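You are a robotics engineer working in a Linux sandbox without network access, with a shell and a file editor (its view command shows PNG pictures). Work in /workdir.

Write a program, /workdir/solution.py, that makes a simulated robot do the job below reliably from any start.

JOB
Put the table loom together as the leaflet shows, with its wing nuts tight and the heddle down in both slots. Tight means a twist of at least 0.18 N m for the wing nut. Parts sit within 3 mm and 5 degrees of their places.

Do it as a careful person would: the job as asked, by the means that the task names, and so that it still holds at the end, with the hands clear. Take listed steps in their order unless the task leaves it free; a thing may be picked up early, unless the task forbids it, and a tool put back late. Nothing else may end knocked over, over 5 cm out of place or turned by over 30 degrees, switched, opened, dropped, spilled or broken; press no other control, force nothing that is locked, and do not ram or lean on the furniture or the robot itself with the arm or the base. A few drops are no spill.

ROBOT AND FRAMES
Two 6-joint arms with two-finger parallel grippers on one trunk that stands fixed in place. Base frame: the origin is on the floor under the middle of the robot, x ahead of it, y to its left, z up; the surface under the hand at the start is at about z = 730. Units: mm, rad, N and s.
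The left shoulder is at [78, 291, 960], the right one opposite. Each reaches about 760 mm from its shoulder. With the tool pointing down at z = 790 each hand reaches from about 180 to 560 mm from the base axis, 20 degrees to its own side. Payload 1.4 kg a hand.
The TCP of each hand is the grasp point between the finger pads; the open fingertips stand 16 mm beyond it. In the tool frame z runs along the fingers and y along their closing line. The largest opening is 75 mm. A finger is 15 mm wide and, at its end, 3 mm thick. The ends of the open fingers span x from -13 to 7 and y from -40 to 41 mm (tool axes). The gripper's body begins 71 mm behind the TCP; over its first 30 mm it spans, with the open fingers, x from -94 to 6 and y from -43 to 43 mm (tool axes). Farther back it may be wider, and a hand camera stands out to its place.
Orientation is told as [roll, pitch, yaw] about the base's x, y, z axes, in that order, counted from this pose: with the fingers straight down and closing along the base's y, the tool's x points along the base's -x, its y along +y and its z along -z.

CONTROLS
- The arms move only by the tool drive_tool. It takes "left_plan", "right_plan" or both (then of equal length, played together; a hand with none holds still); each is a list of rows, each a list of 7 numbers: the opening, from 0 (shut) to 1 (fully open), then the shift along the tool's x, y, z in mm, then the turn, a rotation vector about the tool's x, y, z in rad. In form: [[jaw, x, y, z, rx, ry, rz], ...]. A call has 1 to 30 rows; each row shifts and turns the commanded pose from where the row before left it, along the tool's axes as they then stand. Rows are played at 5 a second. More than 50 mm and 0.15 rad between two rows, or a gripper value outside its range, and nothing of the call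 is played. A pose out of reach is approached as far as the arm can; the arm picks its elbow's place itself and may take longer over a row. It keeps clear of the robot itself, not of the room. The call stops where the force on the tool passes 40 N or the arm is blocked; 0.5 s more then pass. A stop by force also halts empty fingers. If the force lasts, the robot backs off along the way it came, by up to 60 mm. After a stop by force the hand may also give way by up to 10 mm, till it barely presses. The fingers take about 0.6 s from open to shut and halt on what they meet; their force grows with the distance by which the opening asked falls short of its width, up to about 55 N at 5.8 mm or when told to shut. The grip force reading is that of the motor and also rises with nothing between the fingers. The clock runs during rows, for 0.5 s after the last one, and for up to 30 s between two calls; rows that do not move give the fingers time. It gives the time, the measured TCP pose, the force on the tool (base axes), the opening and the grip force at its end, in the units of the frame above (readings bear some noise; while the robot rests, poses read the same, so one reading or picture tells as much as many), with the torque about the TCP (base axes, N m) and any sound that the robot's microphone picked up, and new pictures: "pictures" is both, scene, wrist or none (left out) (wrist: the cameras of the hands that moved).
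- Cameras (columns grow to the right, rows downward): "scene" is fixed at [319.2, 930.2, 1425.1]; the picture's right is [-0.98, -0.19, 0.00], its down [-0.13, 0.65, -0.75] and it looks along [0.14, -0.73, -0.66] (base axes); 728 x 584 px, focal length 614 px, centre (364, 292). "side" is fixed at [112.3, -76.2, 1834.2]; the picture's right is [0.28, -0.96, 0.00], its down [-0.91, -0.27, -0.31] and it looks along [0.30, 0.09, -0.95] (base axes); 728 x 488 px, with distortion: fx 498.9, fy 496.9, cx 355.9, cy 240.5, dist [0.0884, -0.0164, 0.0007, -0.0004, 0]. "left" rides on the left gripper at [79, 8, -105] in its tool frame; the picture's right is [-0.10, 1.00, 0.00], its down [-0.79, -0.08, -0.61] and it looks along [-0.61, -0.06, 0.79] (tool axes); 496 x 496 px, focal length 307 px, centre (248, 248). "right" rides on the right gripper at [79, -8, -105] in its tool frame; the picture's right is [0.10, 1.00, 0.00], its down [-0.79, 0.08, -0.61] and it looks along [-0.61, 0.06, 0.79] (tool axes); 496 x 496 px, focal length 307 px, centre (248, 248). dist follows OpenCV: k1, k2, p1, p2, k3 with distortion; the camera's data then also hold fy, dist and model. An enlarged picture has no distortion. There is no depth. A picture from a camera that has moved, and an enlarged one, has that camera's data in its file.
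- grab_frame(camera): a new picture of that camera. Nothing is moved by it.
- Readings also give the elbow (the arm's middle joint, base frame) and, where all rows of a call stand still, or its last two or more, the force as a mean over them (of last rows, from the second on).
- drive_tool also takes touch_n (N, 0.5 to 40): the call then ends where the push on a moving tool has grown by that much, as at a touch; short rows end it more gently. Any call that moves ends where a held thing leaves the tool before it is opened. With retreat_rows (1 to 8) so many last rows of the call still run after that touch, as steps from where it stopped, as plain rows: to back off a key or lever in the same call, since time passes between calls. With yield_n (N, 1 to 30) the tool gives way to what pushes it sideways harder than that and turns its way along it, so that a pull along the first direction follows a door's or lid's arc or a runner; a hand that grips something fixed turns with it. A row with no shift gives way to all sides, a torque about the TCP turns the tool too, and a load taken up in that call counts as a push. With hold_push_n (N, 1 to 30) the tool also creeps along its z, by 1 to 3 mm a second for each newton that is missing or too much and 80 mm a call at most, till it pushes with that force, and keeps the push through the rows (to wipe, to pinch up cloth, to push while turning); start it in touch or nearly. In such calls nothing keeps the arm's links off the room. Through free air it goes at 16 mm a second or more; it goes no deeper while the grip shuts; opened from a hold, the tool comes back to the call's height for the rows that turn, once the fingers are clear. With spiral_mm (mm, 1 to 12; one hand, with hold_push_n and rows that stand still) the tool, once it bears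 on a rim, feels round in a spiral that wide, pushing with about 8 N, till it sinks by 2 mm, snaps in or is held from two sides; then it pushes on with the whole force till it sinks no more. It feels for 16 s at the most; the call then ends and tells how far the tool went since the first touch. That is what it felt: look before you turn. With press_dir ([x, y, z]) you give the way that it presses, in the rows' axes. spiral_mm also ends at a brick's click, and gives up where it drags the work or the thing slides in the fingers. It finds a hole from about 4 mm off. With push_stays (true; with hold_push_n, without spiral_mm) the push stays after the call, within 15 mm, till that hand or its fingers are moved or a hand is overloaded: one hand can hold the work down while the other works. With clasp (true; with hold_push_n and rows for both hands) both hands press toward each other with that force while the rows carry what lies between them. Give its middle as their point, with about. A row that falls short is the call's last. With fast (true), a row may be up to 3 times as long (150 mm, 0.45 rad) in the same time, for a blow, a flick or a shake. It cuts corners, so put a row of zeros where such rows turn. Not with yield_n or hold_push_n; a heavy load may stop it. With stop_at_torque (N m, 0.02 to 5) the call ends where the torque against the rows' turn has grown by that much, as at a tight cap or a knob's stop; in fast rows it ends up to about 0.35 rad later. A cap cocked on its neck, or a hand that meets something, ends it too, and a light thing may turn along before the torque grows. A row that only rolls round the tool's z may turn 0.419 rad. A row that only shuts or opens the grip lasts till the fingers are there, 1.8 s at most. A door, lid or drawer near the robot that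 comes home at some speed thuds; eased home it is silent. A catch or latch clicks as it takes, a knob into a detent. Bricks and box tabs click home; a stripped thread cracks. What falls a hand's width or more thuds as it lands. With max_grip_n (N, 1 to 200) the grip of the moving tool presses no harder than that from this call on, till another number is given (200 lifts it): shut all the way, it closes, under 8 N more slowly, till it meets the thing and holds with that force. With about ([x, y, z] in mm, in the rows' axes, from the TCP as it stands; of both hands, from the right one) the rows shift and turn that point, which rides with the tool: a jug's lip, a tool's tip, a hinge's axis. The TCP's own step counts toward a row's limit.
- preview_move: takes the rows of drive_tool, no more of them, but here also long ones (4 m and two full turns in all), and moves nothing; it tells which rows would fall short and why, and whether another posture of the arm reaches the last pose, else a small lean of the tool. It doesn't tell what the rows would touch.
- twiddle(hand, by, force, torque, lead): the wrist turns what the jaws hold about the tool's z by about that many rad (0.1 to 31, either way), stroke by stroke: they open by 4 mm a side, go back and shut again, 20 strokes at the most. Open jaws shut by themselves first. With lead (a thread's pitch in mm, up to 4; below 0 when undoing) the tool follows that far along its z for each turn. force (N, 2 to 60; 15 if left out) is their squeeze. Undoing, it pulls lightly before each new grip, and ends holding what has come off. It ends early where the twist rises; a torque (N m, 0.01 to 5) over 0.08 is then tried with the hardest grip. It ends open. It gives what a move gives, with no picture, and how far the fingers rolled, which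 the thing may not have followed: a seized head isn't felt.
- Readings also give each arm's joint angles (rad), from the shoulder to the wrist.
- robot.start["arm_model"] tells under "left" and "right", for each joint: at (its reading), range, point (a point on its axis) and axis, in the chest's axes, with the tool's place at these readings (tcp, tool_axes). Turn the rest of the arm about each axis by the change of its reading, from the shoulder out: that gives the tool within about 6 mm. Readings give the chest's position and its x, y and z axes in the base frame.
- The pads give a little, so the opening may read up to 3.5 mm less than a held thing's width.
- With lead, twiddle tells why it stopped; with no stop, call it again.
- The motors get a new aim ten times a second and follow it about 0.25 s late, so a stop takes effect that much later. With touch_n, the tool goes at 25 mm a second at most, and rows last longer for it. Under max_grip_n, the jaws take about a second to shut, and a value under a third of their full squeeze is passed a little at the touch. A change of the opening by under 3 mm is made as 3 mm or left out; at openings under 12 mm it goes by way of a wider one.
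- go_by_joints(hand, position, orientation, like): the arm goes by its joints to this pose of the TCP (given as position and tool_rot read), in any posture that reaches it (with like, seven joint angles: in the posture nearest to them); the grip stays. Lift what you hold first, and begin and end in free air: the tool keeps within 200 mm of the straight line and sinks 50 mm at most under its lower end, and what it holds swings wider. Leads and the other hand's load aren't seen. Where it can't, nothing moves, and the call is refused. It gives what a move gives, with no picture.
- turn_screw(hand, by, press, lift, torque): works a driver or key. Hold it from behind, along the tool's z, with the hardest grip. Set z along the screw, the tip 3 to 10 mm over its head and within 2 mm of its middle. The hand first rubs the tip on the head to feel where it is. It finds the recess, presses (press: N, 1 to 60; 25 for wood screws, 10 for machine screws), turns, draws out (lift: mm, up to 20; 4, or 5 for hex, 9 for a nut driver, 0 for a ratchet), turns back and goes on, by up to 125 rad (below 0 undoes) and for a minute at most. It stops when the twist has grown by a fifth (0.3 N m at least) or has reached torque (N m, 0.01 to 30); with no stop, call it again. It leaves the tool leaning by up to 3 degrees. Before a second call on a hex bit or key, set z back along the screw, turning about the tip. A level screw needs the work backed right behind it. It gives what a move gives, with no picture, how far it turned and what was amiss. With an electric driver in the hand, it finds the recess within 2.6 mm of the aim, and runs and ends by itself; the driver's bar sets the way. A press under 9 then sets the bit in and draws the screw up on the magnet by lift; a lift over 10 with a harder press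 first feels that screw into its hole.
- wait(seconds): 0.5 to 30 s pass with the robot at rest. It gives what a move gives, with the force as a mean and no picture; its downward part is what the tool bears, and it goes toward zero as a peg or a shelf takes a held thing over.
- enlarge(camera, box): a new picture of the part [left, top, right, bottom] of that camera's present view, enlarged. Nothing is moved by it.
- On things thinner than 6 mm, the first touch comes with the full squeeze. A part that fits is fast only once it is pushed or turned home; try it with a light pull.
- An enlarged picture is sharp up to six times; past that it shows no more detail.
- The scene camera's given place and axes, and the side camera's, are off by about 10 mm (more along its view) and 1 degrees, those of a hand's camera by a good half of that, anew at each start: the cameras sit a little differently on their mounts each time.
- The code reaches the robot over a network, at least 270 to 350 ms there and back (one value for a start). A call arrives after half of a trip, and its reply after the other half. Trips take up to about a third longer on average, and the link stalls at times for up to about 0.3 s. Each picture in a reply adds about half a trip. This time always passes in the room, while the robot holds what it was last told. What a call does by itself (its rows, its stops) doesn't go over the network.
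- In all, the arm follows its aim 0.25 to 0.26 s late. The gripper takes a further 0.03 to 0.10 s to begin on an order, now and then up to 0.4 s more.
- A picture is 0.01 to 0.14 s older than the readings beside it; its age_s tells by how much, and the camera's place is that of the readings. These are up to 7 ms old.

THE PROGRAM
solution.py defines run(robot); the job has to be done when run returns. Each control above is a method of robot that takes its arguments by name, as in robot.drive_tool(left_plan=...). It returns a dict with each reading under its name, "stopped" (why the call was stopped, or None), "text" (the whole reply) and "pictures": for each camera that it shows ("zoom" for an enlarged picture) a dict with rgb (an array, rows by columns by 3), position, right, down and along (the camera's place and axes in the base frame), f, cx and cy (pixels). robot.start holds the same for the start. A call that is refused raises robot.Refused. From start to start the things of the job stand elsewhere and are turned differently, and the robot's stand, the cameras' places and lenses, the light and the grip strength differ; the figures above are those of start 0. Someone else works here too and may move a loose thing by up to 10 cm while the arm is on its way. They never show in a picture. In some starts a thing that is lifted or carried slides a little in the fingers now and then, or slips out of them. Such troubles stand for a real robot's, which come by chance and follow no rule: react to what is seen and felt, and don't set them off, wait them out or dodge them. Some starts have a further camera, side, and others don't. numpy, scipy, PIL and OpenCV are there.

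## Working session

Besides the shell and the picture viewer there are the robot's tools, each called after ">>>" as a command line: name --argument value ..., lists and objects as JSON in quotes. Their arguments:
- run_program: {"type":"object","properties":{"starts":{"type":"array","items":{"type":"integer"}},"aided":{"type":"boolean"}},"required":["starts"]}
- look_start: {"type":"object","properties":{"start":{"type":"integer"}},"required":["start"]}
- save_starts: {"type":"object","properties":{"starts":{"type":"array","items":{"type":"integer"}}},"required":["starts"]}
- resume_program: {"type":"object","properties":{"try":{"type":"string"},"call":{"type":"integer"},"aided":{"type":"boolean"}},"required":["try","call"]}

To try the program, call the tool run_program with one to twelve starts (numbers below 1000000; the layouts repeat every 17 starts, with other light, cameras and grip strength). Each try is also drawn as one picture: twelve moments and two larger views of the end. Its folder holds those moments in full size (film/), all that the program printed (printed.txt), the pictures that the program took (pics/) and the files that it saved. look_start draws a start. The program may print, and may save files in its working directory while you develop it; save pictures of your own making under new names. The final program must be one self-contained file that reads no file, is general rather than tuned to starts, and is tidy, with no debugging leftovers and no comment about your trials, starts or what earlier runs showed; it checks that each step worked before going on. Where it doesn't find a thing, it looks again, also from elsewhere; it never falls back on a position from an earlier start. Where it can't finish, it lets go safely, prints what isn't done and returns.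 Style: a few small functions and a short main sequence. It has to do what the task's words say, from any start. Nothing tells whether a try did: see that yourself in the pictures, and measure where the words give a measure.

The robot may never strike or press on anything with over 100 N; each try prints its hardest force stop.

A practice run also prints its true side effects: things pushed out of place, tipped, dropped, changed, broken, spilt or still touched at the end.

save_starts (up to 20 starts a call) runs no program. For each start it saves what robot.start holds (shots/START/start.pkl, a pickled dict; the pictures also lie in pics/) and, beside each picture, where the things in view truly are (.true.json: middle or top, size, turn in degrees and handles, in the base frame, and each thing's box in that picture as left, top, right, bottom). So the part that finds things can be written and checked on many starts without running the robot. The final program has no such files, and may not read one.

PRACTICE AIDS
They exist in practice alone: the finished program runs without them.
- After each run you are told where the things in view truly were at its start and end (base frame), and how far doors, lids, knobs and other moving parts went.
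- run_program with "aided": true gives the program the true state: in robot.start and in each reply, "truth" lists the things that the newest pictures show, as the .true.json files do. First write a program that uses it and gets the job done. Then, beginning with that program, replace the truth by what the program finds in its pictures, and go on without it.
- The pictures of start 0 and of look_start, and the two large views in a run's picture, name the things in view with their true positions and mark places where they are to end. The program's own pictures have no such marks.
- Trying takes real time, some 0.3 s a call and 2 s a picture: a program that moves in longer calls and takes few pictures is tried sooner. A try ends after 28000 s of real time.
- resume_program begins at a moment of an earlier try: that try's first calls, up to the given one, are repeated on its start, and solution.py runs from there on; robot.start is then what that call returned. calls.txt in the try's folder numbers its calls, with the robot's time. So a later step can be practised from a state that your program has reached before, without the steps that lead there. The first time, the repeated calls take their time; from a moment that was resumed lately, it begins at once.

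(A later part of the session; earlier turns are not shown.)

View /workdir/tmp/a.png

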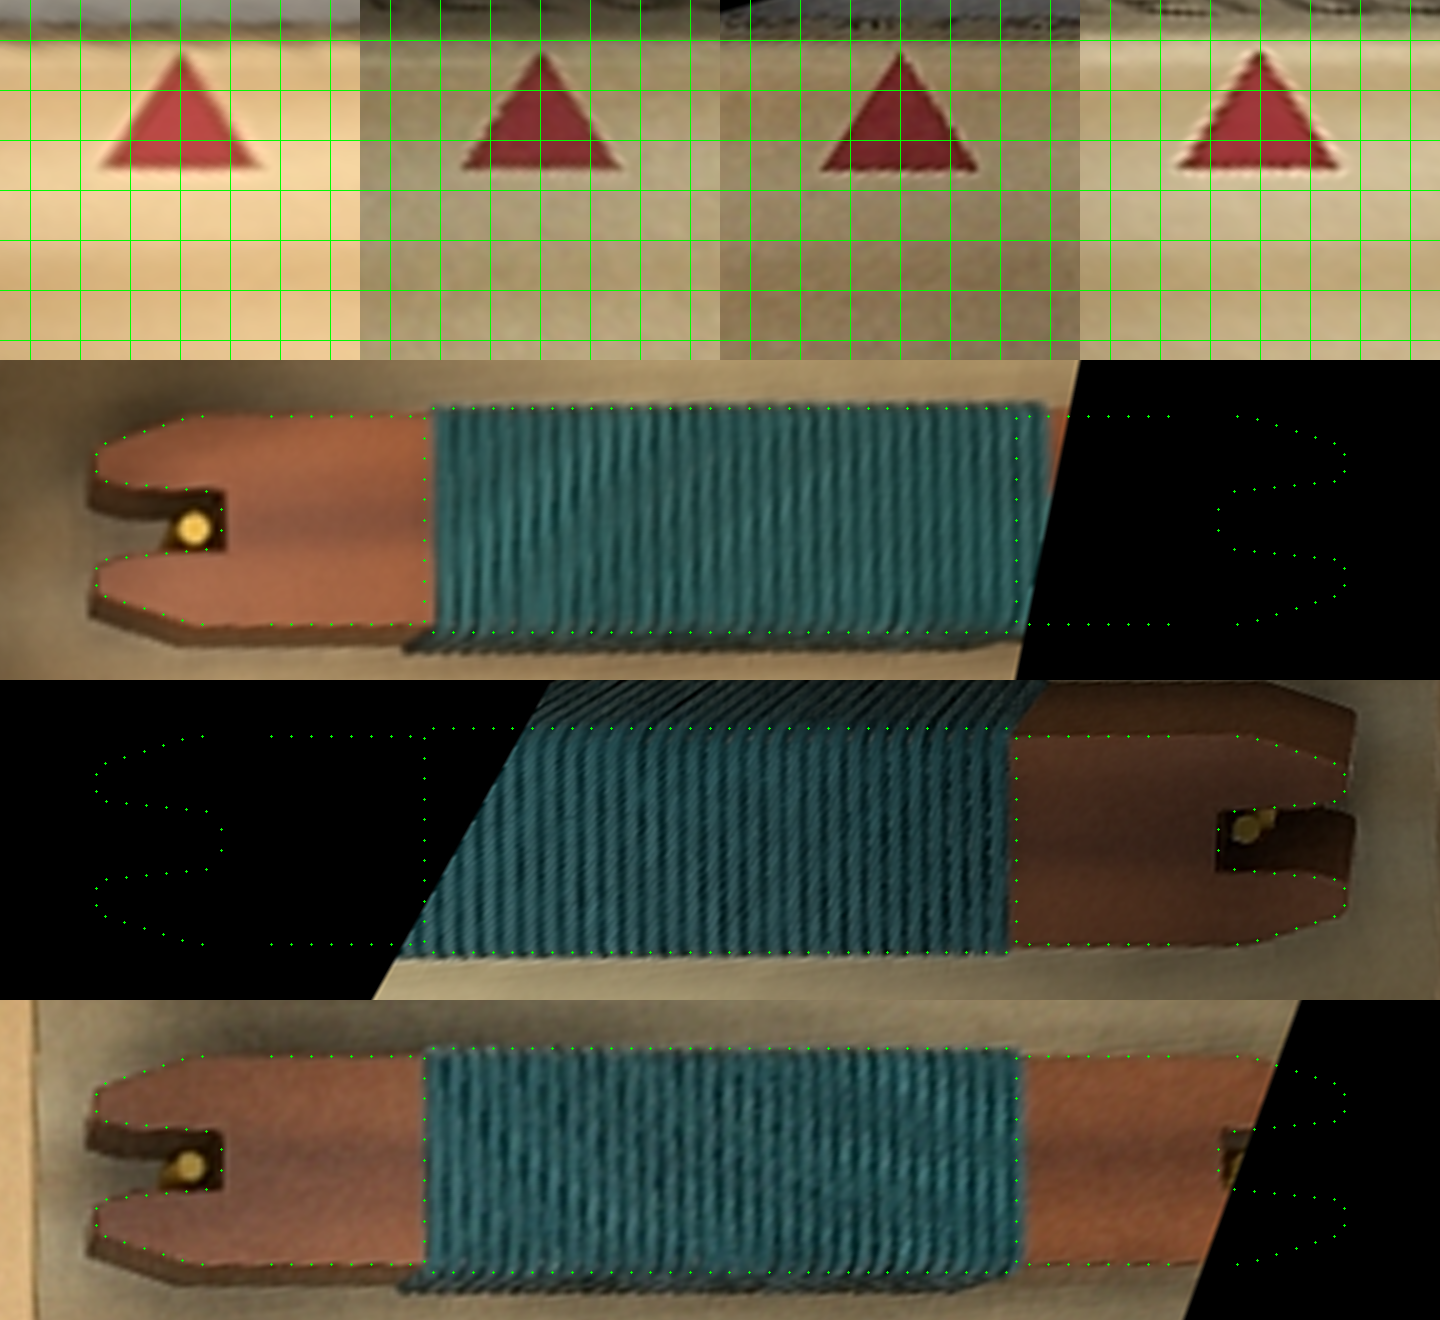

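```bash
cd /workdir; ls; wc -l src/*.py; cat build.sh; ls dev; ls runs | tail -20
```

```text
build.sh
dev
mont.py
pics
runs
shots
solution.py
src
start0
tmp
   87 src/a_base.py
   13 src/a_debug.py
  100 src/b_shape.py
   48 src/b_tparts.py
  169 src/c_vision.py
   63 src/d_chain.py
  110 src/e_arm.py
   61 src/f_calib.py
  105 src/g_find.py
  194 src/h_bench.py
  143 src/i_plan.py
  215 src/j_work.py
   98 src/k_nuts.py
  103 src/l_far.py
   73 src/m_main.py
 1582 total
#!/bin/bash
# build.sh main_file : sources + a main
cd /workdir; cat src/[a-y]_*.py "$@" > solution.py
b1.py
b2.py
b3.py
b4.py
b5.py
b6.py
b7.py
b8.py
b9.py
bm.py
g1.py
g2.py
g3.py
g4.py
g5.py
g6.py
g7.py
geo.py
h1.py
h10.py
h11.py
h12.py
h2.py
h3.py
h4.py
h5.py
h6.py
h7.py
h8.py
h9.py
k1.py
k2.py
k3.py
k4.py
k5.py
k6.py
k7.py
kin0.py
layouts.py
lib.py
m1.py
m10.py
m2.py
m3.py
m4.py
m5.py
m6.py
m7.py
m8.py
m9.py
p1.py
p2.py
pics.py
q1.py
r1.py
r2.py
r3.py
s1.py
s2.py
save.py
sh.py
srch.py
t1.py
t2.py
t3.py
t4.py
vis0.py
030_start0
030_start10
030_start13
030_start2
030_start6
030_start7
032_start10
033_start0
034_start1
034_start11
034_start12
034_start14
034_start15
034_start16
034_start3
034_start4
034_start5
034_start7
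034_start8
034_start9
```

```bash
cd /workdir; cat src/a_base.py src/a_debug.py src/b_shape.py src/b_tparts.py
```

```text
"""Puts the table loom together.

Both hand cameras find the parts by colour and measure them by fitting their outlines.
Views of the bed calibrate the arms. Each part is then picked, lined up by sight, put
in its place and checked. Units: mm, rad, N. A pose is a 4 x 4 matrix in the base frame.
"""
from contextlib import suppress
from functools import cache
from itertools import islice, product

import cv2
import numpy as np
from scipy.optimize import least_squares, linear_sum_assignment
from scipy.spatial import ConvexHull
from scipy.spatial.transform import Rotation

TABLE = 730.0
PI = np.pi
DOWN = np.diag([-1.0, 1.0, -1.0])


class Trouble(Exception):
    """A step did not work out."""


# ---------------------------------------------------------------- poses

def rot(v):
    return cv2.Rodrigues(np.asarray(v, float))[0]


def rotvec(T):
    return Rotation.from_matrix(T[:3, :3]).as_rotvec()


def frame(p=(0, 0, 0), R=np.eye(3)):
    T = np.eye(4)
    T[:3, :3], T[:3, 3] = R, p
    return T


def shift(x=0.0, y=0.0, z=0.0, yaw=0.0):
    return frame((x, y, z), rot((0, 0, yaw)))


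def inv(T):
    return frame(-T[:3, :3].T @ T[:3, 3], T[:3, :3].T)


def apply(T, p):
    return np.asarray(p, float) @ T[:3, :3].T + T[:3, 3]


def twist(d):
    return frame(d[:3], rot(d[3:]))


def untwist(T):
    return np.r_[T[:3, 3], rotvec(T)]


def wrap(angle, period=2 * PI):
    return (angle + period / 2) % period - period / 2


def yaw_of(T):
    return np.arctan2(T[1, 0], T[0, 0])


def norm(v):
    return np.linalg.norm(v, axis=-1)


def tool_pose(p, yaw, tilt=0.0):
    """Fingers down, the camera looking toward yaw; tilt swings the fingers that way too."""
    return frame(p, rot((0, 0, yaw)) @ rot((0, -tilt, 0)) @ DOWN)


def camera_pose(picture):
    axes = np.array([picture["right"], picture["down"], picture["along"]]).T
    return frame(picture["position"], Rotation.from_matrix(axes).as_matrix())


def between(A, B, t):
    return frame(A[:3, 3] + t * (B[:3, 3] - A[:3, 3]), A[:3, :3] @ rot(t * rotvec(inv(A) @ B)))


import pickle, time  #dbg
np.set_printoptions(precision=2, suppress=True, linewidth=200)  #dbg
NOTES = []  #dbg
def note(*a):  #dbg
    NOTES.append(' '.join(str(np.round(x, 2)) if isinstance(x, (float, np.floating)) else str(x) for x in a))  #dbg
    open('notes.txt', 'a').write(NOTES[-1] + '\n')  #dbg
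DEG = np.array([1, 1, 1, 57.3, 57.3, 57.3]); SHOWN = [0]; SNAPS = [0]; GRASP = [np.eye(4)]  #dbg
def show(view, items, others=(), scale=1):  #dbg
    img = view.rgb.copy()  #dbg
    for k, (shape, T) in enumerate(items):  #dbg
        i, w = outline(view, shape, T, [*(o for o in others if o[0] is not shape), *hand_of(view, shape)])  #dbg
        for u in view.project(apply(T, shape.points[i])): cv2.circle(img, tuple(np.rint(u * 8).astype(int)), 4, [(0, 255, 0), (255, 0, 255), (0, 255, 255)][k % 3], -1, cv2.LINE_AA, 3)  #dbg
    SHOWN[0] += 1; cv2.imwrite(f'show_{SHOWN[0]:03d}.jpg', img[..., ::-1], [1, 93]); note('  show', SHOWN[0])  #dbg
# ---------------------------------------------------------------- shapes

def box(x, y, z):
    return np.array(list(product(x, y, z)), float)


def prism(outline, axis, span):
    return np.array([np.insert(np.array(p, float), axis, s) for p in outline for s in span])


def lathe(profile, at=(0, 0), sides=16):
    angles = np.arange(sides) * 2 * PI / sides
    return np.array([(at[0] + r * np.cos(a), at[1] + r * np.sin(a), z) for r, z in profile for a in angles])


def slab(x, y, z, radius):
    """A box about the z axis whose upper and lower edges are rounded."""
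    insets = radius * (1 - np.cos(np.arange(4) * PI / 6))
    return np.vstack([box((a - x, x - a), (a - y, y - a), (z[0] + b, z[1] - b)) for a, b in zip(insets, insets[::-1])])


def peg(at, top):
    return lathe([(2.95, 2), (2.95, top - 2.5), (1.9, top)], at, 12)


def solid_edges(corners, step):
    """Face planes of a convex solid and points on its edges: place, direction, two normals, weight."""
    hull, rows = ConvexHull(corners), []
    normals = hull.equations[:, :3]
    for i, (triangle, neighbours) in enumerate(zip(hull.simplices, hull.neighbors)):
        for k, j in enumerate(neighbours):
            if j > i and normals[i] @ normals[j] < 0.9999:
                a, b = corners[np.delete(triangle, k)]
                length = norm(b - a)
                count = max(1, round(length / step))
                rows += [np.r_[a + (b - a) * (t + 0.5) / count, (b - a) / length, normals[i], normals[j],
                               min(1, length / step)] for t in range(count)]
    return np.unique(hull.equations.round(4), axis=0), np.array(rows)


class Shape:
    """A union of convex solids. Holes add a rim to look for; plain solids only hide and collide."""

    def __init__(self, solids, holes=(), plain=(), step=3.0):
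        self.solids, self.makeup = [*solids, *plain], (solids, holes, plain)
        self.planes, edges = zip(*(solid_edges(s, step) for s in self.solids))
        self.skin = np.vstack([e[:, :3] for e in edges])
        self.radius = norm(self.skin).max()
        rows = [self.uncovered(e, k) for k, e in enumerate(edges[:len(solids)])]
        angles = np.arange(16) * PI / 8
        c, s, o = np.cos(angles), np.sin(angles), np.zeros(16)
        rows += [np.c_[x + r * c, y + r * s, z + o, -s, c, o, o, o, o + 1, o, o, o - 1, o + 1] for x, y, z, r in holes]
        self.points, self.along, self.left, self.right, weight = np.split(np.vstack(rows), [3, 6, 9, 12], axis=1)
        self.weight, self.sharp = weight[:, 0], (self.left * self.right).sum(1) < 0.8

    def uncovered(self, e, own):
        for P in self.planes[:own] + self.planes[own + 1:]:
            depth = e[:, :3] @ P[:, :3].T + P[:, 3]
            parallel = np.maximum(e[:, 6:9] @ P[:, :3].T, e[:, 9:12] @ P[:, :3].T) > 0.9
            flush = ((np.abs(depth) < 0.02) & parallel).any(1)
            e = e[depth.max(1) > np.where(flush, 0.02, -0.02)]
        return e

    def hides(self, eye, points, margin=0.0):
        ray = points - eye
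        hit, end = np.zeros(len(points), bool), 1 - 1 / norm(ray)
        for P in self.planes:
            rate = ray @ P[:, :3].T
            t = (margin - P[:, :3] @ eye - P[:, 3]) / np.where(np.abs(rate) < 1e-9, 1e-9, rate)
            enter, leave = np.where(rate < 0, t, 0).max(1), np.where(rate >= 0, t, np.inf).min(1)
            hit |= enter < np.minimum(leave - 1e-3, end)
        return hit

    def distance(self, points, far=30.0):
        """Least distance of the points from this shape, at most far; negative inside."""
        best = far
        for corners, P in zip(self.solids, self.planes):
            near = points[((points > corners.min(0) - best) & (points < corners.max(0) + best)).all(1)]
            if len(near):
                best = min(best, (near @ P[:, :3].T + P[:, 3]).max(1).min())
        return best


def joined(items):
    """One shape made of several, each at its pose."""
    solids, holes, plain = [], [], []
    for shape, T in items:
        solids += [apply(T, s) for s in shape.makeup[0]]
        holes += [(*apply(T, h[:3]), h[3]) for h in shape.makeup[1]]
        plain += [apply(T, s) for s in shape.makeup[2]]
    return Shape(solids, holes, plain, step=4)


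def clearance(a, A, b, B):
    D = inv(A) @ B
    if norm(D[:3, 3]) > a.radius + b.radius + 30:
        return 30.0
    return min(a.distance(apply(D, b.skin)), b.distance(apply(inv(D), a.skin)))


SIDES = (-1, 1)
STAND = 8.0
BOLTS = [(105 * a, 85 * b) for a in SIDES for b in SIDES]
SHAPES = {
    "bed": Shape([slab(129.85, 109.75, (1.3, 20), 2.7), *(peg(at, 79.5) for at in BOLTS),
                  *(peg((66 * a, -39), 33.5) for a in SIDES)], [(*at, z, 3) for at in BOLTS for z in (20.2, 65.75)], step=4),
    "bed top": Shape([box((-129.2, 129.2), (-109.2, 109.2), (18.5, 19))], step=4),
    "shuttle": Shape([box((-62.3, 62.3), (-13, 13), (0, 16)), box((-37, 37), (-14, 14), (0, 17)),
                      *(prism([(58 * a, 3 * b), (58 * a, 13 * b), (66 * a, 13 * b), (78 * a, 9.2 * b), (78 * a, 5 * b)],
                              2, (0, 16)) for a in SIDES for b in SIDES)], step=2.5),
    "riser": Shape([lathe([(11.5, 0), (12, 0.5), (12, 13.5), (11.5, 14)], sides=32)], [(0, 0, 13.8, 3.7)], step=2),
    "rail": Shape([box((-99.8, 99.8), (-11.9, 11.9), (0, 17.8)), *(peg((16 * a, 0), 32) for a in SIDES)],
                  [(85 * a, 0, 17.8, 3.55) for a in SIDES]),
    "beam": Shape([box((-120, 120), (-13, 13), (0, 16))], [(105 * a, 0, 16, 3.55) for a in SIDES],
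                  [box((-68, 68), (-3, 3), (15, 23))]),
    "nut": Shape([lathe([(7.5, 0), (6.6, 9.8)], sides=24),
                  *(prism([(5 * a, 0.9), (11.9 * a, 3.2), (16.5 * a, 11.1), (15.4 * a, 18), (10.6 * a, 18),
                           (5.5 * a, 9.5)], 1, (-1.66, 1.66)) for a in SIDES)], [(0, 0, 9.8, 3.3)], step=1.2),
    "block": Shape([box((-25, 25), (-11, 11), (0, 28)),
                    *(prism([(4.6 * a, 27), (25 * a, 27), (25 * a, 28), (20 * a, 42), (7 * a, 42), (4.6 * a, 39)],
                            1, (-11, 11)) for a in SIDES)], step=2),
    "heddle": Shape([box((-116, 116), (-4, 4), (55, 68)), box((-81, 81), (-3, 3), (0, 9.5)),
                     *(box((80.5 * a, 88.7 * a), (-3, 3), (0, 56)) for a in SIDES)],
                    plain=[box((-81, 81), (-1, 1), (1, 56))]),
    "stand": Shape([box((-80, 80), (-22, 22), (0, 8))], plain=[box((-70, 70), (-17, 17), (7, 26))]),
}


@cache
def hand_shape(gap, with_camera=False):
    """The gripper in its tool frame: two fingers, their racks and the body."""
    tip = [(5.8, 0, 14.7), (5.5, 2.9, 14.7), (-4.9, 0, 14.7), (-4.9, 2.9, 14.7), (-17.3, 0, 0.9)]
    waist = [(6.9, 0.4, -12.9), (6.4, 7.4, -12.9), (-27.8, 0.4, -12.9), (-23.8, 5.9, -12.9)]
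    root = [(9.2, 1.5, -46.1), (7.3, 20.4, -46.1), (-53.8, 1.5, -46.1), (-45.8, 16.3, -46.1)]
    heel = [(10, 1.5, -58), (8, 23, -58), (-60, 1.5, -58), (-60, 23, -58)]
    parts = [[np.array([(x, s * (gap / 2 + y), z) for x, y, z in part]) for s in SIDES]
             for part in (tip + waist, waist + root, root + heel)]
    wide = max(45, gap / 2 + 30)
    body = [box((-94, 8), (-wide, wide), (-101, -57)), box((-80, -8), (-36, 36), (-200, -100))]
    camera = [prism([(91, -101), (72, -116), (105, -119), (86, -134)], 1, (-22, 22)), box((-9, 85), (-14, 14), (-134, -118))]
    return Shape(parts[0] + parts[1], plain=parts[2] + body + camera * with_camera, step=2.5)


def hand_of(view, shape):
    hand = hand_shape(round(view.gap))
    return [] if shape is hand else [(hand, view.tool, 1.0)]
```

```bash
cd /workdir; cat src/c_vision.py dev/srch.py
```

```text
# ---------------------------------------------------------------- fitting outlines

COLOURS = {  # mean and spread of redness, yellowness and brightness
    "table": ((0, 0, -0.2), (0.02, 0.025, 0.25)),
    "black": ((-0.01, -0.025, -1.3), (0.025, 0.03, 0.27)),
    "floor": ((0.02, 0.18, -0.7), (0.025, 0.06, 0.3)),
    "pale": ((0.12, 0.23, -0.1), (0.03, 0.05, 0.28)),
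    "wood": ((0.23, 0.36, -0.35), (0.035, 0.05, 0.28)),
    "red": ((0.44, 0.3, -0.55), (0.055, 0.07, 0.3)),
    "brown": ((0.23, 0.15, -1.05), (0.055, 0.055, 0.27)),
    "brass": ((0.21, 0.67, -0.5), (0.05, 0.16, 0.3)),
    "teal": ((-0.45, -0.06, -0.65), (0.11, 0.04, 0.3)),
}


DARK, CHROMA, SAT, SAT2 = 20, 2.0, 0.025, 0.03


class View:
    """A picture from a hand camera, with the joint angles and finger gap it was taken at."""

    def __init__(self, arm, picture):
        self.arm, self.q, self.gap = arm, arm.q, arm.gap
        self.rgb, self.f = picture["rgb"], picture["f"]
        self.centre = np.array([picture["cx"], picture["cy"]]) - 0.5
        self.size = np.array(self.rgb.shape[1::-1])
        image = np.log(cv2.GaussianBlur(self.rgb.astype(np.float32), (0, 0), 0.9) + DARK)
        image += CHROMA * (image - image.mean(2, keepdims=True))  # colour counts for more than shade
        gx, gy = (cv2.Sobel(image, cv2.CV_32F, dx, 1 - dx, scale=0.125) for dx in (1, 0))
        self.tensor = np.dstack([(gx * gx).mean(2), (gy * gy).mean(2), (gx * gy).mean(2)])
        self.shares = None
        SNAPS[0] += 1; self.n = SNAPS[0]  #dbg
        self.update()

    def update(self):
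        self.tool = self.arm.pose(self.q)
        self.pose = self.tool @ self.arm.mount()

    def project(self, points):
        c = apply(inv(self.pose), points)
        return c[..., :2] / np.maximum(c[..., 2:], 1e-3) * self.f + self.centre

    def ridges(self, blur):
        """The picture's edges as blurred lines: per pixel, cosine and sine of twice their normal's angle."""
        xx, yy, xy = cv2.split(self.tensor)
        power, angle = cv2.cartToPolar(xx - yy, 2 * xy)
        step = np.dstack([np.cos(angle / 2), np.sin(angle / 2)])
        pixels = np.indices(power.shape, np.float32)[::-1].transpose(1, 2, 0)
        crest = power >= np.maximum(*(cv2.remap(power, pixels + s * step, None, cv2.INTER_LINEAR) for s in SIDES))
        lines = np.dstack([xx - yy, 2 * xy]) * (crest / (power + SAT2 ** 2))[..., None]
        return cv2.GaussianBlur(lines.astype(np.float32), (0, 0), blur) * blur * 2.5

    def tint(self):
        """Per pixel: redness, yellowness and brightness, as logarithms and against the table's white."""
        image = np.log(cv2.GaussianBlur(self.rgb.astype(np.float32), (0, 0), 0.8) + 10) - self.arm.white
        bright = image.max(2)
        return np.dstack([image[..., 0] - image[..., 1], image[..., 1] - image[..., 2],
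                          bright - np.percentile(bright, 90)]).astype(np.float32)

    def share(self, colours):
        """Per pixel: the chance that it has one of these colours."""
        if self.shares is None:
            tint = self.tint()
            odds = {name: (1 + (((tint - np.float32(mean)) / np.float32(sd)) ** 2).sum(2) / 8) ** -6 / np.prod(sd)
                    for name, (mean, sd) in COLOURS.items()}
            total = sum(odds.values())
            self.shares = {name: np.uint8(255 * o / total) for name, o in odds.items()}
        return sum(self.shares[name] for name in colours.split()) / np.float32(255)

    def clear(self):
        """A coarse mask of the pixels that the gripper does not hide."""
        u = (np.stack(np.meshgrid(*[np.arange(64)] * 2), 2).reshape(-1, 2) + 0.5) * self.size / 64
        mount = self.arm.mount()
        far = apply(mount, np.c_[(u - self.centre) / self.f, np.ones(len(u))] * 300)
        hidden = hand_shape(round(self.gap)).hides(mount[:3, 3], far, 2.0)
        return cv2.resize(np.float32(~hidden).reshape(64, 64), self.size)


def outline(view, shape, T, others, rim_only=False):
    """Indices and weights of a shape's edge points that the view shows."""
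    eye = apply(inv(T), view.pose[:3, 3])
    a, b = (((eye - shape.points) * n).sum(1) > 0 for n in (shape.left, shape.right))
    u = view.project(apply(T, shape.points))
    shown = (a != b) | (a & shape.sharp & (not rim_only))
    i = np.flatnonzero(shown & (u > 3).all(1) & (u < view.size - 4).all(1))
    i = i[~shape.hides(eye, shape.points[i])]
    for other, X, margin in others:
        i = i[~other.hides(apply(inv(X), view.pose[:3, 3]), apply(inv(X) @ T, shape.points[i]), margin)]
    return i, (shape.weight * np.where(a != b, 1.0, 0.5))[i]


def linearise(view, shape, T, i, pivot):
    """Pixels and outward normals of edge points, and how they move with a twist about the pivot."""
    p = apply(T, shape.points[i])
    u = view.project(p)
    along = view.project(p + 0.1 * shape.along[i] @ T[:3, :3].T) - u
    out = view.project(p + 0.1 * (shape.left + shape.right)[i] @ T[:3, :3].T) - u
    n = along[:, ::-1] * (-1, 1) / (norm(along)[:, None] + 1e-12)
    n[(n * out).sum(1) < 0] *= -1
    local, steps = apply(inv(pivot), p), np.diag([1e-2] * 3 + [1e-4] * 3)
    return u, n, np.array([(view.project(apply(pivot @ twist(e), local)) - u) / e.sum() for e in steps])


def scan(image, u, n, s):
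    return cv2.remap(image, (u[:, None] + s[:, None] * n[:, None]).astype(np.float32), None,
                     cv2.INTER_CUBIC, borderMode=cv2.BORDER_REPLICATE)


def find_edges(view, u, n, reach):
    """Offset and strength of the best edge across each point."""
    s = np.arange(-int(2.5 * reach) - 2, int(2.5 * reach) + 3)
    xx, yy, xy = scan(view.tensor, u, n, s).transpose(2, 0, 1)
    power = xx * n[:, :1] ** 2 + yy * n[:, 1:] ** 2 + 2 * xy * n[:, :1] * n[:, 1:]
    g, across = np.sqrt(np.maximum([power, xx + yy - power], 0))
    a, b, c = g[:, :-2], g[:, 1:-1], g[:, 2:]
    offset = s[1:-1] + 0.5 * (a - c) / np.minimum(a - 2 * b + c, -1e-6)
    strength = np.maximum(b - across[:, 1:-1], 0) * ((b >= a) & (b > c))
    w = strength ** 2 / (strength ** 2 + SAT ** 2)
    best = np.arange(len(u)), (w * np.sqrt(strength) / (1 + (offset / reach) ** 2)).argmax(1)
    return np.where(w[best] > 0, offset[best], 0), w[best]


def find_border(share, u, n, reach):
    """Offset and strength of the place where a colour ends, going outward across each point."""
    width = max(2, int(reach / 3))
    s = np.arange(-int(2 * reach) - width, int(2 * reach) + width + 1)
    total = scan(share, u, n, s).cumsum(1)
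    fall = (2 * total[:, width:-width] - total[:, :-2 * width] - total[:, 2 * width:]) / width
    offset = s[width:-width] + 0.5
    best = (fall / (1 + (offset / (2 * reach)) ** 2)).argmax(1)
    return offset[best], np.clip(fall[np.arange(len(u)), best], 0, 1)


def fit(views, shape, start, spread, pivot=None, others=(), reaches=(4, 3, 2, 1.5, 1.2, 1), colour=None, guess=None):
    """Moves a shape onto its edges, or onto the border of its colour, in the views.

    spread says how far it may shift and turn about the pivot. Gives the pose, the share of
    the outline that was found, and the information matrix.
    """
    pivot, T = start if pivot is None else pivot, start if guess is None else guess
    for step, reach in enumerate(reaches):
        if step % 3 == 0:
            shown = [outline(v, shape, T, [*others, *hand_of(v, shape)], colour is not None) for v in views]
        H = np.diag(np.asarray(spread, float) ** -2)
        pull, found, total = -H @ untwist(inv(pivot) @ T @ inv(start) @ pivot), 0, 10
        for view, (i, weight) in zip(views, shown):
            if len(i):
                u, n, J = linearise(view, shape, T, i, pivot)
                J = (J * n).sum(2).T
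                offset, w = find_border(view.share(colour), u, n, reach) if colour else find_edges(view, u, n, reach)
                w = w * weight / (1 + (offset / reach) ** 2) ** 2
                H, pull = H + (J.T * w) @ J / reach ** 2, pull + (J.T * w) @ offset / reach ** 2
                found, total = found + w.sum(), total + weight.sum()
        T = pivot @ twist(np.linalg.solve(H, pull)) @ inv(pivot) @ T
    return T, found / total, H


def agreement(views, shape, T, moves, pivot, others, blur):
    """How much of a shape's outline lies on edges after each of these small twists about the pivot."""
    total = np.zeros(len(moves))
    for view in views:
        i, weight = outline(view, shape, T, [*others, *hand_of(view, shape)])
        if len(i):
            u, n, J = linearise(view, shape, T, i, pivot)
            lines = cv2.remap(view.ridges(blur), np.float32(u + np.tensordot(moves, J, 1)), None, cv2.INTER_LINEAR)
            total += np.maximum(lines[..., 0] * (n[:, 0] ** 2 - n[:, 1] ** 2) + lines[..., 1] * 2 * n[:, 0] * n[:, 1], 0) @ weight
    return total


def search(views,shape,start,spread,pivot,others,axes,blur=2.0,count=5,reaches=(3,2.5,2,1.5,1.2,1),pen=1.0,dbg=False):
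    moves=np.array(list(product(*axes))); sp=np.array(spread)
    score=agreement(views,shape,start,moves,pivot,others,blur)-pen*((moves/sp)**2).sum(1)/2
    fits=[]
    for _ in range(count):
        d=moves[score.argmax()]; score[(np.abs(moves-d)<=np.array([2.1,2.1,2.1,1,1,1])).all(1)]=-1e9
        T,q,H=fit(views,shape,start,spread,pivot,others,reaches,guess=pivot@twist(d)@inv(pivot)@start)
        e=untwist(inv(pivot)@T@inv(start)@pivot)
        fits.append((agreement(views,shape,T,np.zeros((1,6)),pivot,others,1.0)[0]-pen*((e/sp)**2).sum()/2,T,q))
    return sorted(fits,key=lambda r:-r[0])
```

```bash
cd /workdir; cat src/d_chain.py src/e_arm.py src/f_calib.py src/g_find.py
```

```text
# ---------------------------------------------------------------- arms

class Chain:
    """An arm's kinematics: base yaw, three pitch joints, wrist yaw and roll."""
    JOINTS = [0, 1, 3, 4, 5, 6]
    AXES = np.eye(3)[[2, 1, 1, 1, 0, 2]]
    ZERO = np.array([0, 0, 0, 0, PI / 2, 0])

    def __init__(self, start, side):
        model = start["arm_model"][side]
        chest = frame(start["chest position"], np.array(start["chest axes"]).T)
        self.low, self.high = np.array(model["range"])[self.JOINTS].T
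        self.links, T = [], np.eye(4)
        sense = model["axis"][0][2]
        angles = (np.array(model["at"])[self.JOINTS] - self.ZERO) * (sense, 1, 1, 1, sense, sense)
        used = [(1, 1, 1), (1, 0, 1), (0, 0, 1), (1, 0, 1), (0, 0, 1), (0, 0, 0)]
        for point, axis, angle, mask in zip(np.array(model["point"])[self.JOINTS], self.AXES, angles, used):
            self.links.append(apply(inv(T), point) * mask)
            T = T @ frame(self.links[-1], rot(axis * angle))
        self.tool = frame(apply(inv(T), model["tcp"]))
        self.chest, self.foot = chest, apply(chest, self.links[0])
        self.low[2] = self.straight()

    def frames(self, q):
        out = [self.chest]
        for link, axis, angle in zip(self.links, self.AXES, q - self.ZERO):
            out.append(out[-1] @ frame(link, rot(axis * angle)))
        return out[1:]

    def fk(self, q):
        return self.frames(q)[-1] @ self.tool

    def ik(self, X):
        """Joint angles for a pose; beyond the reach the elbow comes out straight."""
        W = inv(self.chest) @ X @ inv(self.tool)
        x, y, z = W[:3, 3] - self.links[0]
        base = np.arctan2(y, x)
        R = rot((0, 0, -base)) @ W[:3, :3]
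        pitch = np.arctan2(R[0, 2], R[2, 2]) % (2 * PI)
        r = np.hypot(x, y) - self.links[1][0] - self.links[4][2] * np.sin(pitch)
        z -= self.links[1][2] + self.links[4][2] * np.cos(pitch)
        upper, fore = norm(self.links[2]), norm(self.links[3])
        bend = np.arccos(np.clip((r * r + z * z - upper ** 2 - fore ** 2) / (2 * upper * fore), -1, 1))
        shoulder = np.arctan2(r, z) - np.arctan2(fore * np.sin(bend), upper + fore * np.cos(bend))
        elbow = bend + self.straight()
        return np.array([base, shoulder, elbow, pitch - shoulder - elbow,
                         PI / 2 - np.arcsin(R[1, 2]), np.arctan2(R[1, 0], R[1, 1])])

    def straight(self):
        return np.arctan2(-self.links[3][0], self.links[3][2])

    def slack(self, q):
        """How far the joints are from their limits and the elbow from straight."""
        return min((q - self.low).min(), (self.high - q).min(), (q[2] - self.straight() - 0.2) / 2)

    def levers(self, q):
        """The lever of the hand's weight about each joint, in units of 100 mm."""
        frames = self.frames(q)
        centre = apply(frames[-1], self.tool[:3, 3] * (0, 0, 0.4))
        arms = [(F[:3, :3] @ axis, centre - F[:3, 3]) for F, axis in zip(frames, self.AXES)]
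        return np.array([a[1] * d[0] - a[0] * d[1] for a, d in arms]) / 100


class Arm:
    """An arm with its camera. Poses are true ones: the calibrated errors are allowed for."""
    FRICTION = np.array([3.5, 11, 8, 6, 3, 6]) * 1e-3
    SPREAD = np.r_[[0.015] * 3, [0.05] * 3, [0.003] * 3, 13, 4, 4, 3, 3, 6, [0.007] * 3]
    GUARD = np.array([(x, y * s, z, r) for s in SIDES for x, y, z, r in  # balls that the robot keeps off itself
                      [(-6, 42, -7, 17), (-5, 46, -53, 25), (-83, 51, -56, 21), (-2, 46, -76, 25),
                       (110, 12, -118, 0), (-42, 0, -137, 47), (-33, 0, -192, 39)]])

    def __init__(self, robot, side):
        self.robot, self.side, self.chain = robot, side, Chain(robot.start, side)
        self.errors = np.zeros(18)  # joint offsets, flex of the pitch joints, foot, camera mount
        self.jaw, self.lead, self.white = 1.0, np.zeros(6), np.zeros(3)
        self.read(robot.start)
        self.optics = robot.start["pictures"][side]
        self.lens = inv(self.chain.fk(self.q)) @ camera_pose(self.optics)
        self.anchor()

    def read(self, reply):
        R = Rotation.from_euler("xyz", reply[self.side + "_tool_rot"]).as_matrix() @ DOWN
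        self.q = self.chain.ik(frame(reply[self.side + "_position"], R))
        self.reply, self.gap = reply, reply[self.side + "_finger_gap"]

    def anchor(self):
        """Takes the present reading as the goal."""
        self.goal, self.command = self.q, self.chain.fk(self.q)

    def trim(self):
        """After a move through free air: takes up most of the lasting error between command and reading."""
        self.command = between(self.command, self.chain.fk(self.q + self.lead), 0.6)

    def slip(self, q):
        return self.errors[:6] + np.r_[0, self.errors[6:9], 0, 0] * self.chain.levers(q)

    def pose(self, q=None):
        q = self.q if q is None else q
        return frame(self.errors[9:12]) @ self.chain.fk(q + self.slip(q))

    def mount(self):
        return self.lens @ twist(self.errors[12:])

    def joints(self, X):
        q = self.chain.ik(frame(-self.errors[9:12]) @ X)
        return q - self.slip(q)

    def slack(self, X):
        """How far a pose is from the limits of the joints and of the reach."""
        q = self.chain.ik(frame(-self.errors[9:12]) @ X)
        return min(self.chain.slack(q - self.errors[:6]), q[2] - self.chain.straight() - 0.1)

    def leeway(self, X):
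        """How far the robot reckons the hand to be from its shelf and from this arm's foot."""
        if X[0, 3] > 400:
            return 100.0
        c = apply(self.chain.fk(self.joints(X)), self.GUARD[:, :3])
        gaps = np.array([(c[:, 0] - 156, c[:, 2] - 863), (norm(c[:, :2] - self.chain.foot[:2]) - 60, c[:, 2] - 1025)])
        return (np.hypot(*np.maximum(gaps, 0).swapaxes(0, 1)) + np.minimum(gaps.max(1), 0) - self.GUARD[:, 3]).min()

    def row(self, q):
        moving = np.abs(q - self.goal) > 4e-4
        self.lead = np.where(moving, np.sign(q - self.goal) * self.FRICTION, self.lead)
        last, self.command, self.goal = self.command, self.chain.fk(q + self.lead), q
        return [float(v) for v in (self.jaw, *untwist(inv(last) @ self.command))]

    def follow(self, path, rest=1, swing=0.105, **options):
        """Drives through joint goals, leading each joint by its friction. True if not stopped."""
        rows = []
        for q in np.clip([*path, *[path[-1]] * rest], self.chain.low + 0.03, self.chain.high - 0.03):
            start, step = self.goal, inv(self.chain.fk(self.goal)) @ self.chain.fk(q)
            way = 300 * abs(q[0] - start[0]) + norm(step[:3, 3])
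            count = int(max(way / 320, np.abs(q - start).max(), norm(rotvec(step))) / swing) + 1
            rows += [self.row(start + (q - start) * (i + 1) / count) for i in range(count)]
        return all(self.drive(rows[i:i + 30], **options) for i in range(0, len(rows), 30))

    def drive(self, rows, **options):
        try:
            self.read(self.robot.drive_tool(**{self.side + "_plan": rows}, **options))
        except self.robot.Refused as refusal:
            self.anchor()
            raise Trouble(f"a move was refused ({refusal})") from refusal
        if self.reply["stopped"] or "out of reach" in self.reply["text"]:
            note("HALT", self.reply["stopped"], [l for l in self.reply["text"].split("\n") if "reach" in l])  #dbg
            self.anchor()
            return False
        return True

    def straight(self, start, end, step=10.0):
        count = int(max(norm(end[:3, 3] - start[:3, 3]) / step, norm(rotvec(inv(start) @ end)) / 0.1)) + 1
        return [self.joints(between(start, end, (i + 1) / count)) for i in range(count)]

    def move(self, X, step=10.0, **options):
        """Goes to a pose along a straight line, step mm in a row."""
        return self.follow(self.straight(self.pose(self.goal), X, step), **options)

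    def miss(self):
        """The way from where the tool is to its goal."""
        return (self.pose(self.goal) - self.pose())[:3, 3]

    def grip(self, width, force=200):
        self.jaw = float(np.clip(width / 75, 0, 1))
        self.follow([self.goal], rest=3, max_grip_n=force)

    def snap(self, box=None):
        if box is None:
            picture = self.robot.grab_frame(camera=self.side)["pictures"][self.side]
        else:
            picture = self.robot.enlarge(camera=self.side, box=[int(v) for v in box])["pictures"]["zoom"]
        self.q = self.chain.ik(camera_pose(picture) @ inv(self.lens))
        return picture


# ---------------------------------------------------------------- calibration

def white_of(views):
    """The camera's colour cast, from the commonest tint among the bright pixels."""
    pixels = np.log(np.vstack([v.rgb[:200:3, ::3].reshape(-1, 3) for v in views]) + 10.0)
    pixels = pixels[(pixels.min(1) > np.log(90)) & (pixels.max(1) < np.log(260))]
    pixels -= pixels.mean(1, keepdims=True)
    white = np.zeros(3)
    for radius in (0.16, 0.1, 0.06, 0.04):
        white = np.median(pixels[norm(pixels - white) < radius], axis=0)
    return white


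def sight(view, T, H, noise):
    """A measured camera pose in the frame of the thing seen, and the matrix that weighs its error."""
    covariance = np.linalg.inv(H) + np.diag(np.repeat(noise, 3) ** 2)
    return view, inv(T) @ view.pose, np.linalg.cholesky(np.linalg.inv(covariance)).T


def adjust(arms, bed, bed_sights, hand_sights):
    """Finds the arms' errors and the bed's pose that explain the sights best."""
    def residual(x):
        for arm, errors in zip(arms, x[3:].reshape(2, -1)):
            arm.errors = errors * Arm.SPREAD
        T = shift(x[0], x[1], TABLE, x[2] / 100)
        misses = [W @ untwist(inv(T @ C) @ v.arm.pose(v.q) @ v.arm.mount()) for v, C, W in bed_sights]
        misses += [W @ untwist(inv(C) @ v.arm.mount()) for v, C, W in hand_sights]
        return np.concatenate([x[3:], *(m / (1 + m @ m / 16) ** 0.25 for m in misses)])

    start = np.concatenate([(*bed[:2, 3], 100 * yaw_of(bed)), *(a.errors / Arm.SPREAD for a in arms)])
    x = least_squares(residual, start, method="lm", max_nfev=300, xtol=1e-6, ftol=1e-4).x
    residual(x)
    return shift(x[0], x[1], TABLE, x[2] / 100)


def bed_sights(views, bed):
    spread, sights = [15] * 3 + [0.06] * 3, []
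    for view in views:
        view.update()
        T = fit([view], SHAPES["bed top"], bed, spread, view.pose, (), (30, 24, 18, 12, 8, 6, 4, 3), "pale")[0]
        T, quality, H = fit([view], SHAPES["bed"], T, spread, view.pose, (), (3, 3, 2, 2, 1.5, 1.2, 1, 1))
        if quality > 0.5:
            sights.append(sight(view, T, H, (0.7, 0.002)))
    return sights


def hand_sight(view):
    hand, spread = hand_shape(round(view.gap)), [3, 3, 5, 0.007, 0.007, 0.007]
    T = fit([view], hand, view.tool, spread, view.pose, (), (20, 16, 12, 8, 5, 3), "black")[0]
    T, quality, H = fit([view], hand, T, spread, view.pose)
    return quality, sight(view, T, H, (0.3, 0.003))


def facing(views, bed):
    """The bed's pose, turned so that its red mark and its brass pins are where they belong."""
    def marks(T):
        spots = [("red", (0, -100), 20), ("brass", (66, -39), 28), ("brass", (-66, -39), 28)]
        return sum(overhead(views, colour, apply(T, table_grid(at, (10, 10))), z).sum() for colour, at, z in spots)
    return max(bed, bed @ shift(yaw=PI), key=marks)


# ---------------------------------------------------------------- finding parts

LOOKS = {  # main colours, further colours at the rim, and the heights between which the body lies
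    "bed top": ("pale wood red brown", "", 18, 20), "shuttle": ("red teal", "brown", 6, 16), "riser": ("black", "", 2, 14),
    "rail": ("wood", "pale", 6, 18), "beam": ("red", "brown", 6, 16), "nut": ("brass", "wood", 2, 14),
    "block": ("brown", "red", 8, 34), "heddle": ("wood", "", 56, 68),
}
CELL = 2.5
LYING = (6, 6, 0.1, 0.001, 0.001, 0.25)


def table_grid(centre, half):
    axes = [np.arange(c - h, c + h, CELL) for c, h in zip(centre, half)]
    return np.stack(np.meshgrid(*axes, [0.0], indexing="ij"), 3)[:, :, 0]


GRID = table_grid((510, 80), (370, 640))


def overhead(views, colours, grid, z):
    """How much of these colours the views show at a level, as if seen from straight above."""
    total, weights, points = 0, 0.01, grid + (0, 0, z)
    for view in views:
        u, ray = np.float32(view.project(points)), points - view.pose[:3, 3]
        steep = (ray[..., 2] ** 2 / (ray * ray).sum(2)) ** 3
        weight = cv2.remap(view.clear(), u, None, cv2.INTER_LINEAR) * steep
        total, weights = total + weight * cv2.remap(view.share(colours), u, None, cv2.INTER_LINEAR), weights + weight
    return np.float32(total / weights)


def silhouette(things, grid, margin):
    """The cells of a grid that the things cover from above, grown by a margin."""
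    mask = np.zeros(grid.shape[:2], np.uint8)
    for shape, T, *_ in things:
        for solid in shape.solids:
            corners = np.int32((apply(T, solid) - grid[0, 0])[:, 1::-1] / CELL * 16)
            cv2.fillConvexPoly(mask, cv2.convexHull(corners), 1, shift=4)
    size = 2 * int(margin / CELL) + 1
    return np.float32(cv2.dilate(mask, cv2.getStructuringElement(cv2.MORPH_ELLIPSE, (size, size))))


def footprint(shape, yaw, margin):
    """A shape's silhouette as a filter kernel."""
    half = CELL * int((norm(shape.skin[:, :2]).max() + 20) / CELL)
    return silhouette([(shape, shift(yaw=yaw))], table_grid((1e-3, 1e-3), (half + 1e-3, half + 1e-3)), margin)


def candidates(kind, views, grid, count):
    """The likeliest poses of a kind: its colour within its outline, and none around it."""
    (colours, _, low, high), shape = LOOKS[kind], SHAPES[kind]
    level = TABLE + (STAND if kind == "heddle" else 0)
    own = sum(overhead(views, colours, grid, level + z) for z in (low, high)) / 2
    around = 1 - own if kind in ("heddle", "bed top") else overhead(views, "table", grid, TABLE + high / 2)
    yaws = [0.0] if kind == "riser" else np.arange(0, PI, min(0.26, 7 / shape.radius))
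    scores = []
    for yaw in yaws:
        inside, near, far = (footprint(shape, yaw, margin) for margin in (0, 5, 13))
        scores.append(cv2.filter2D(own, -1, inside / inside.sum(), borderType=cv2.BORDER_CONSTANT)
                      * cv2.filter2D(around, -1, (far - near) / (far - near).sum(), borderType=cv2.BORDER_CONSTANT))
    score, turn, found = np.max(scores, 0), np.argmax(scores, 0), []
    while len(found) < count and score.max() > 0.08:
        at = np.unravel_index(score.argmax(), score.shape)
        found.append((shift(*grid[at][:2], level, yaws[turn[at]]), score[at]))
        local = np.abs(apply(inv(found[-1][0]), grid)[..., :2])
        score[(local < np.abs(shape.skin[:, :2]).max(0) + 12).all(2)] = 0
    return found


def best_views(views, kind, T, count):
    def worth(view):
        ray = T[:3, 3] - view.pose[:3, 3]
        return outline(view, SHAPES[kind], T, ())[1].sum() * ray[2] ** 2 / norm(ray) ** 3
    return sorted(views, key=worth, reverse=True)[:count]


def match(kind, views, T, others=()):
    """Fits a lying part that is roughly at T. Gives the pose and how well colour and edges agree."""
    shape, colours, results = SHAPES[kind], " ".join(LOOKS[kind][:2]), []
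    for yaw in np.arange(4) * PI / 4 if kind in ("nut", "block") else [0]:
        X = T @ shift(yaw=yaw)
        if kind == "heddle":
            X, agree, _ = fit(views, shape, X, LYING[:5] + (0.05,), others=others, reaches=(8, 6, 4, 3, 2, 2))
        else:
            X, agree, _ = fit(views, shape, X, LYING, others=others, reaches=(8, 6, 4, 3, 3, 2), colour=colours)
        results.append((agree, X))
    agree, X = max(results, key=lambda r: r[0])
    X, quality, _ = fit(views, shape, X, LYING, others=others, reaches=(3, 2, 2))
    return X, np.sqrt(agree * quality)


def find(kind, views, count, taken):
    """Up to count parts of a kind that lie clear of the things already known, the surest first."""
    scored, found = [], []
    for T, score in candidates(kind, views, GRID, count + 4) if count else []:
        X, quality = match(kind, best_views(views, kind, T, 3), T)
        scored.append((quality ** 0.7 * score ** 0.3, X))
    for quality, X in sorted(scored, key=lambda r: -r[0]):
        others = [*taken, *((SHAPES[kind], Y) for Y in found)]
        if quality > 0.18 and len(found) < count and all(clearance(SHAPES[kind], X, *o[:2]) > -1 for o in others):
            found.append(X)
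            note("found", kind, X[:2, 3].round(), round(quality, 2))  #dbg
        elif quality > 0.15 and all(clearance(SHAPES[kind], X, *o[:2]) > -1 for o in others): note("spare", kind, X[:2, 3].round(), round(quality, 2))  #dbg
    return found
```

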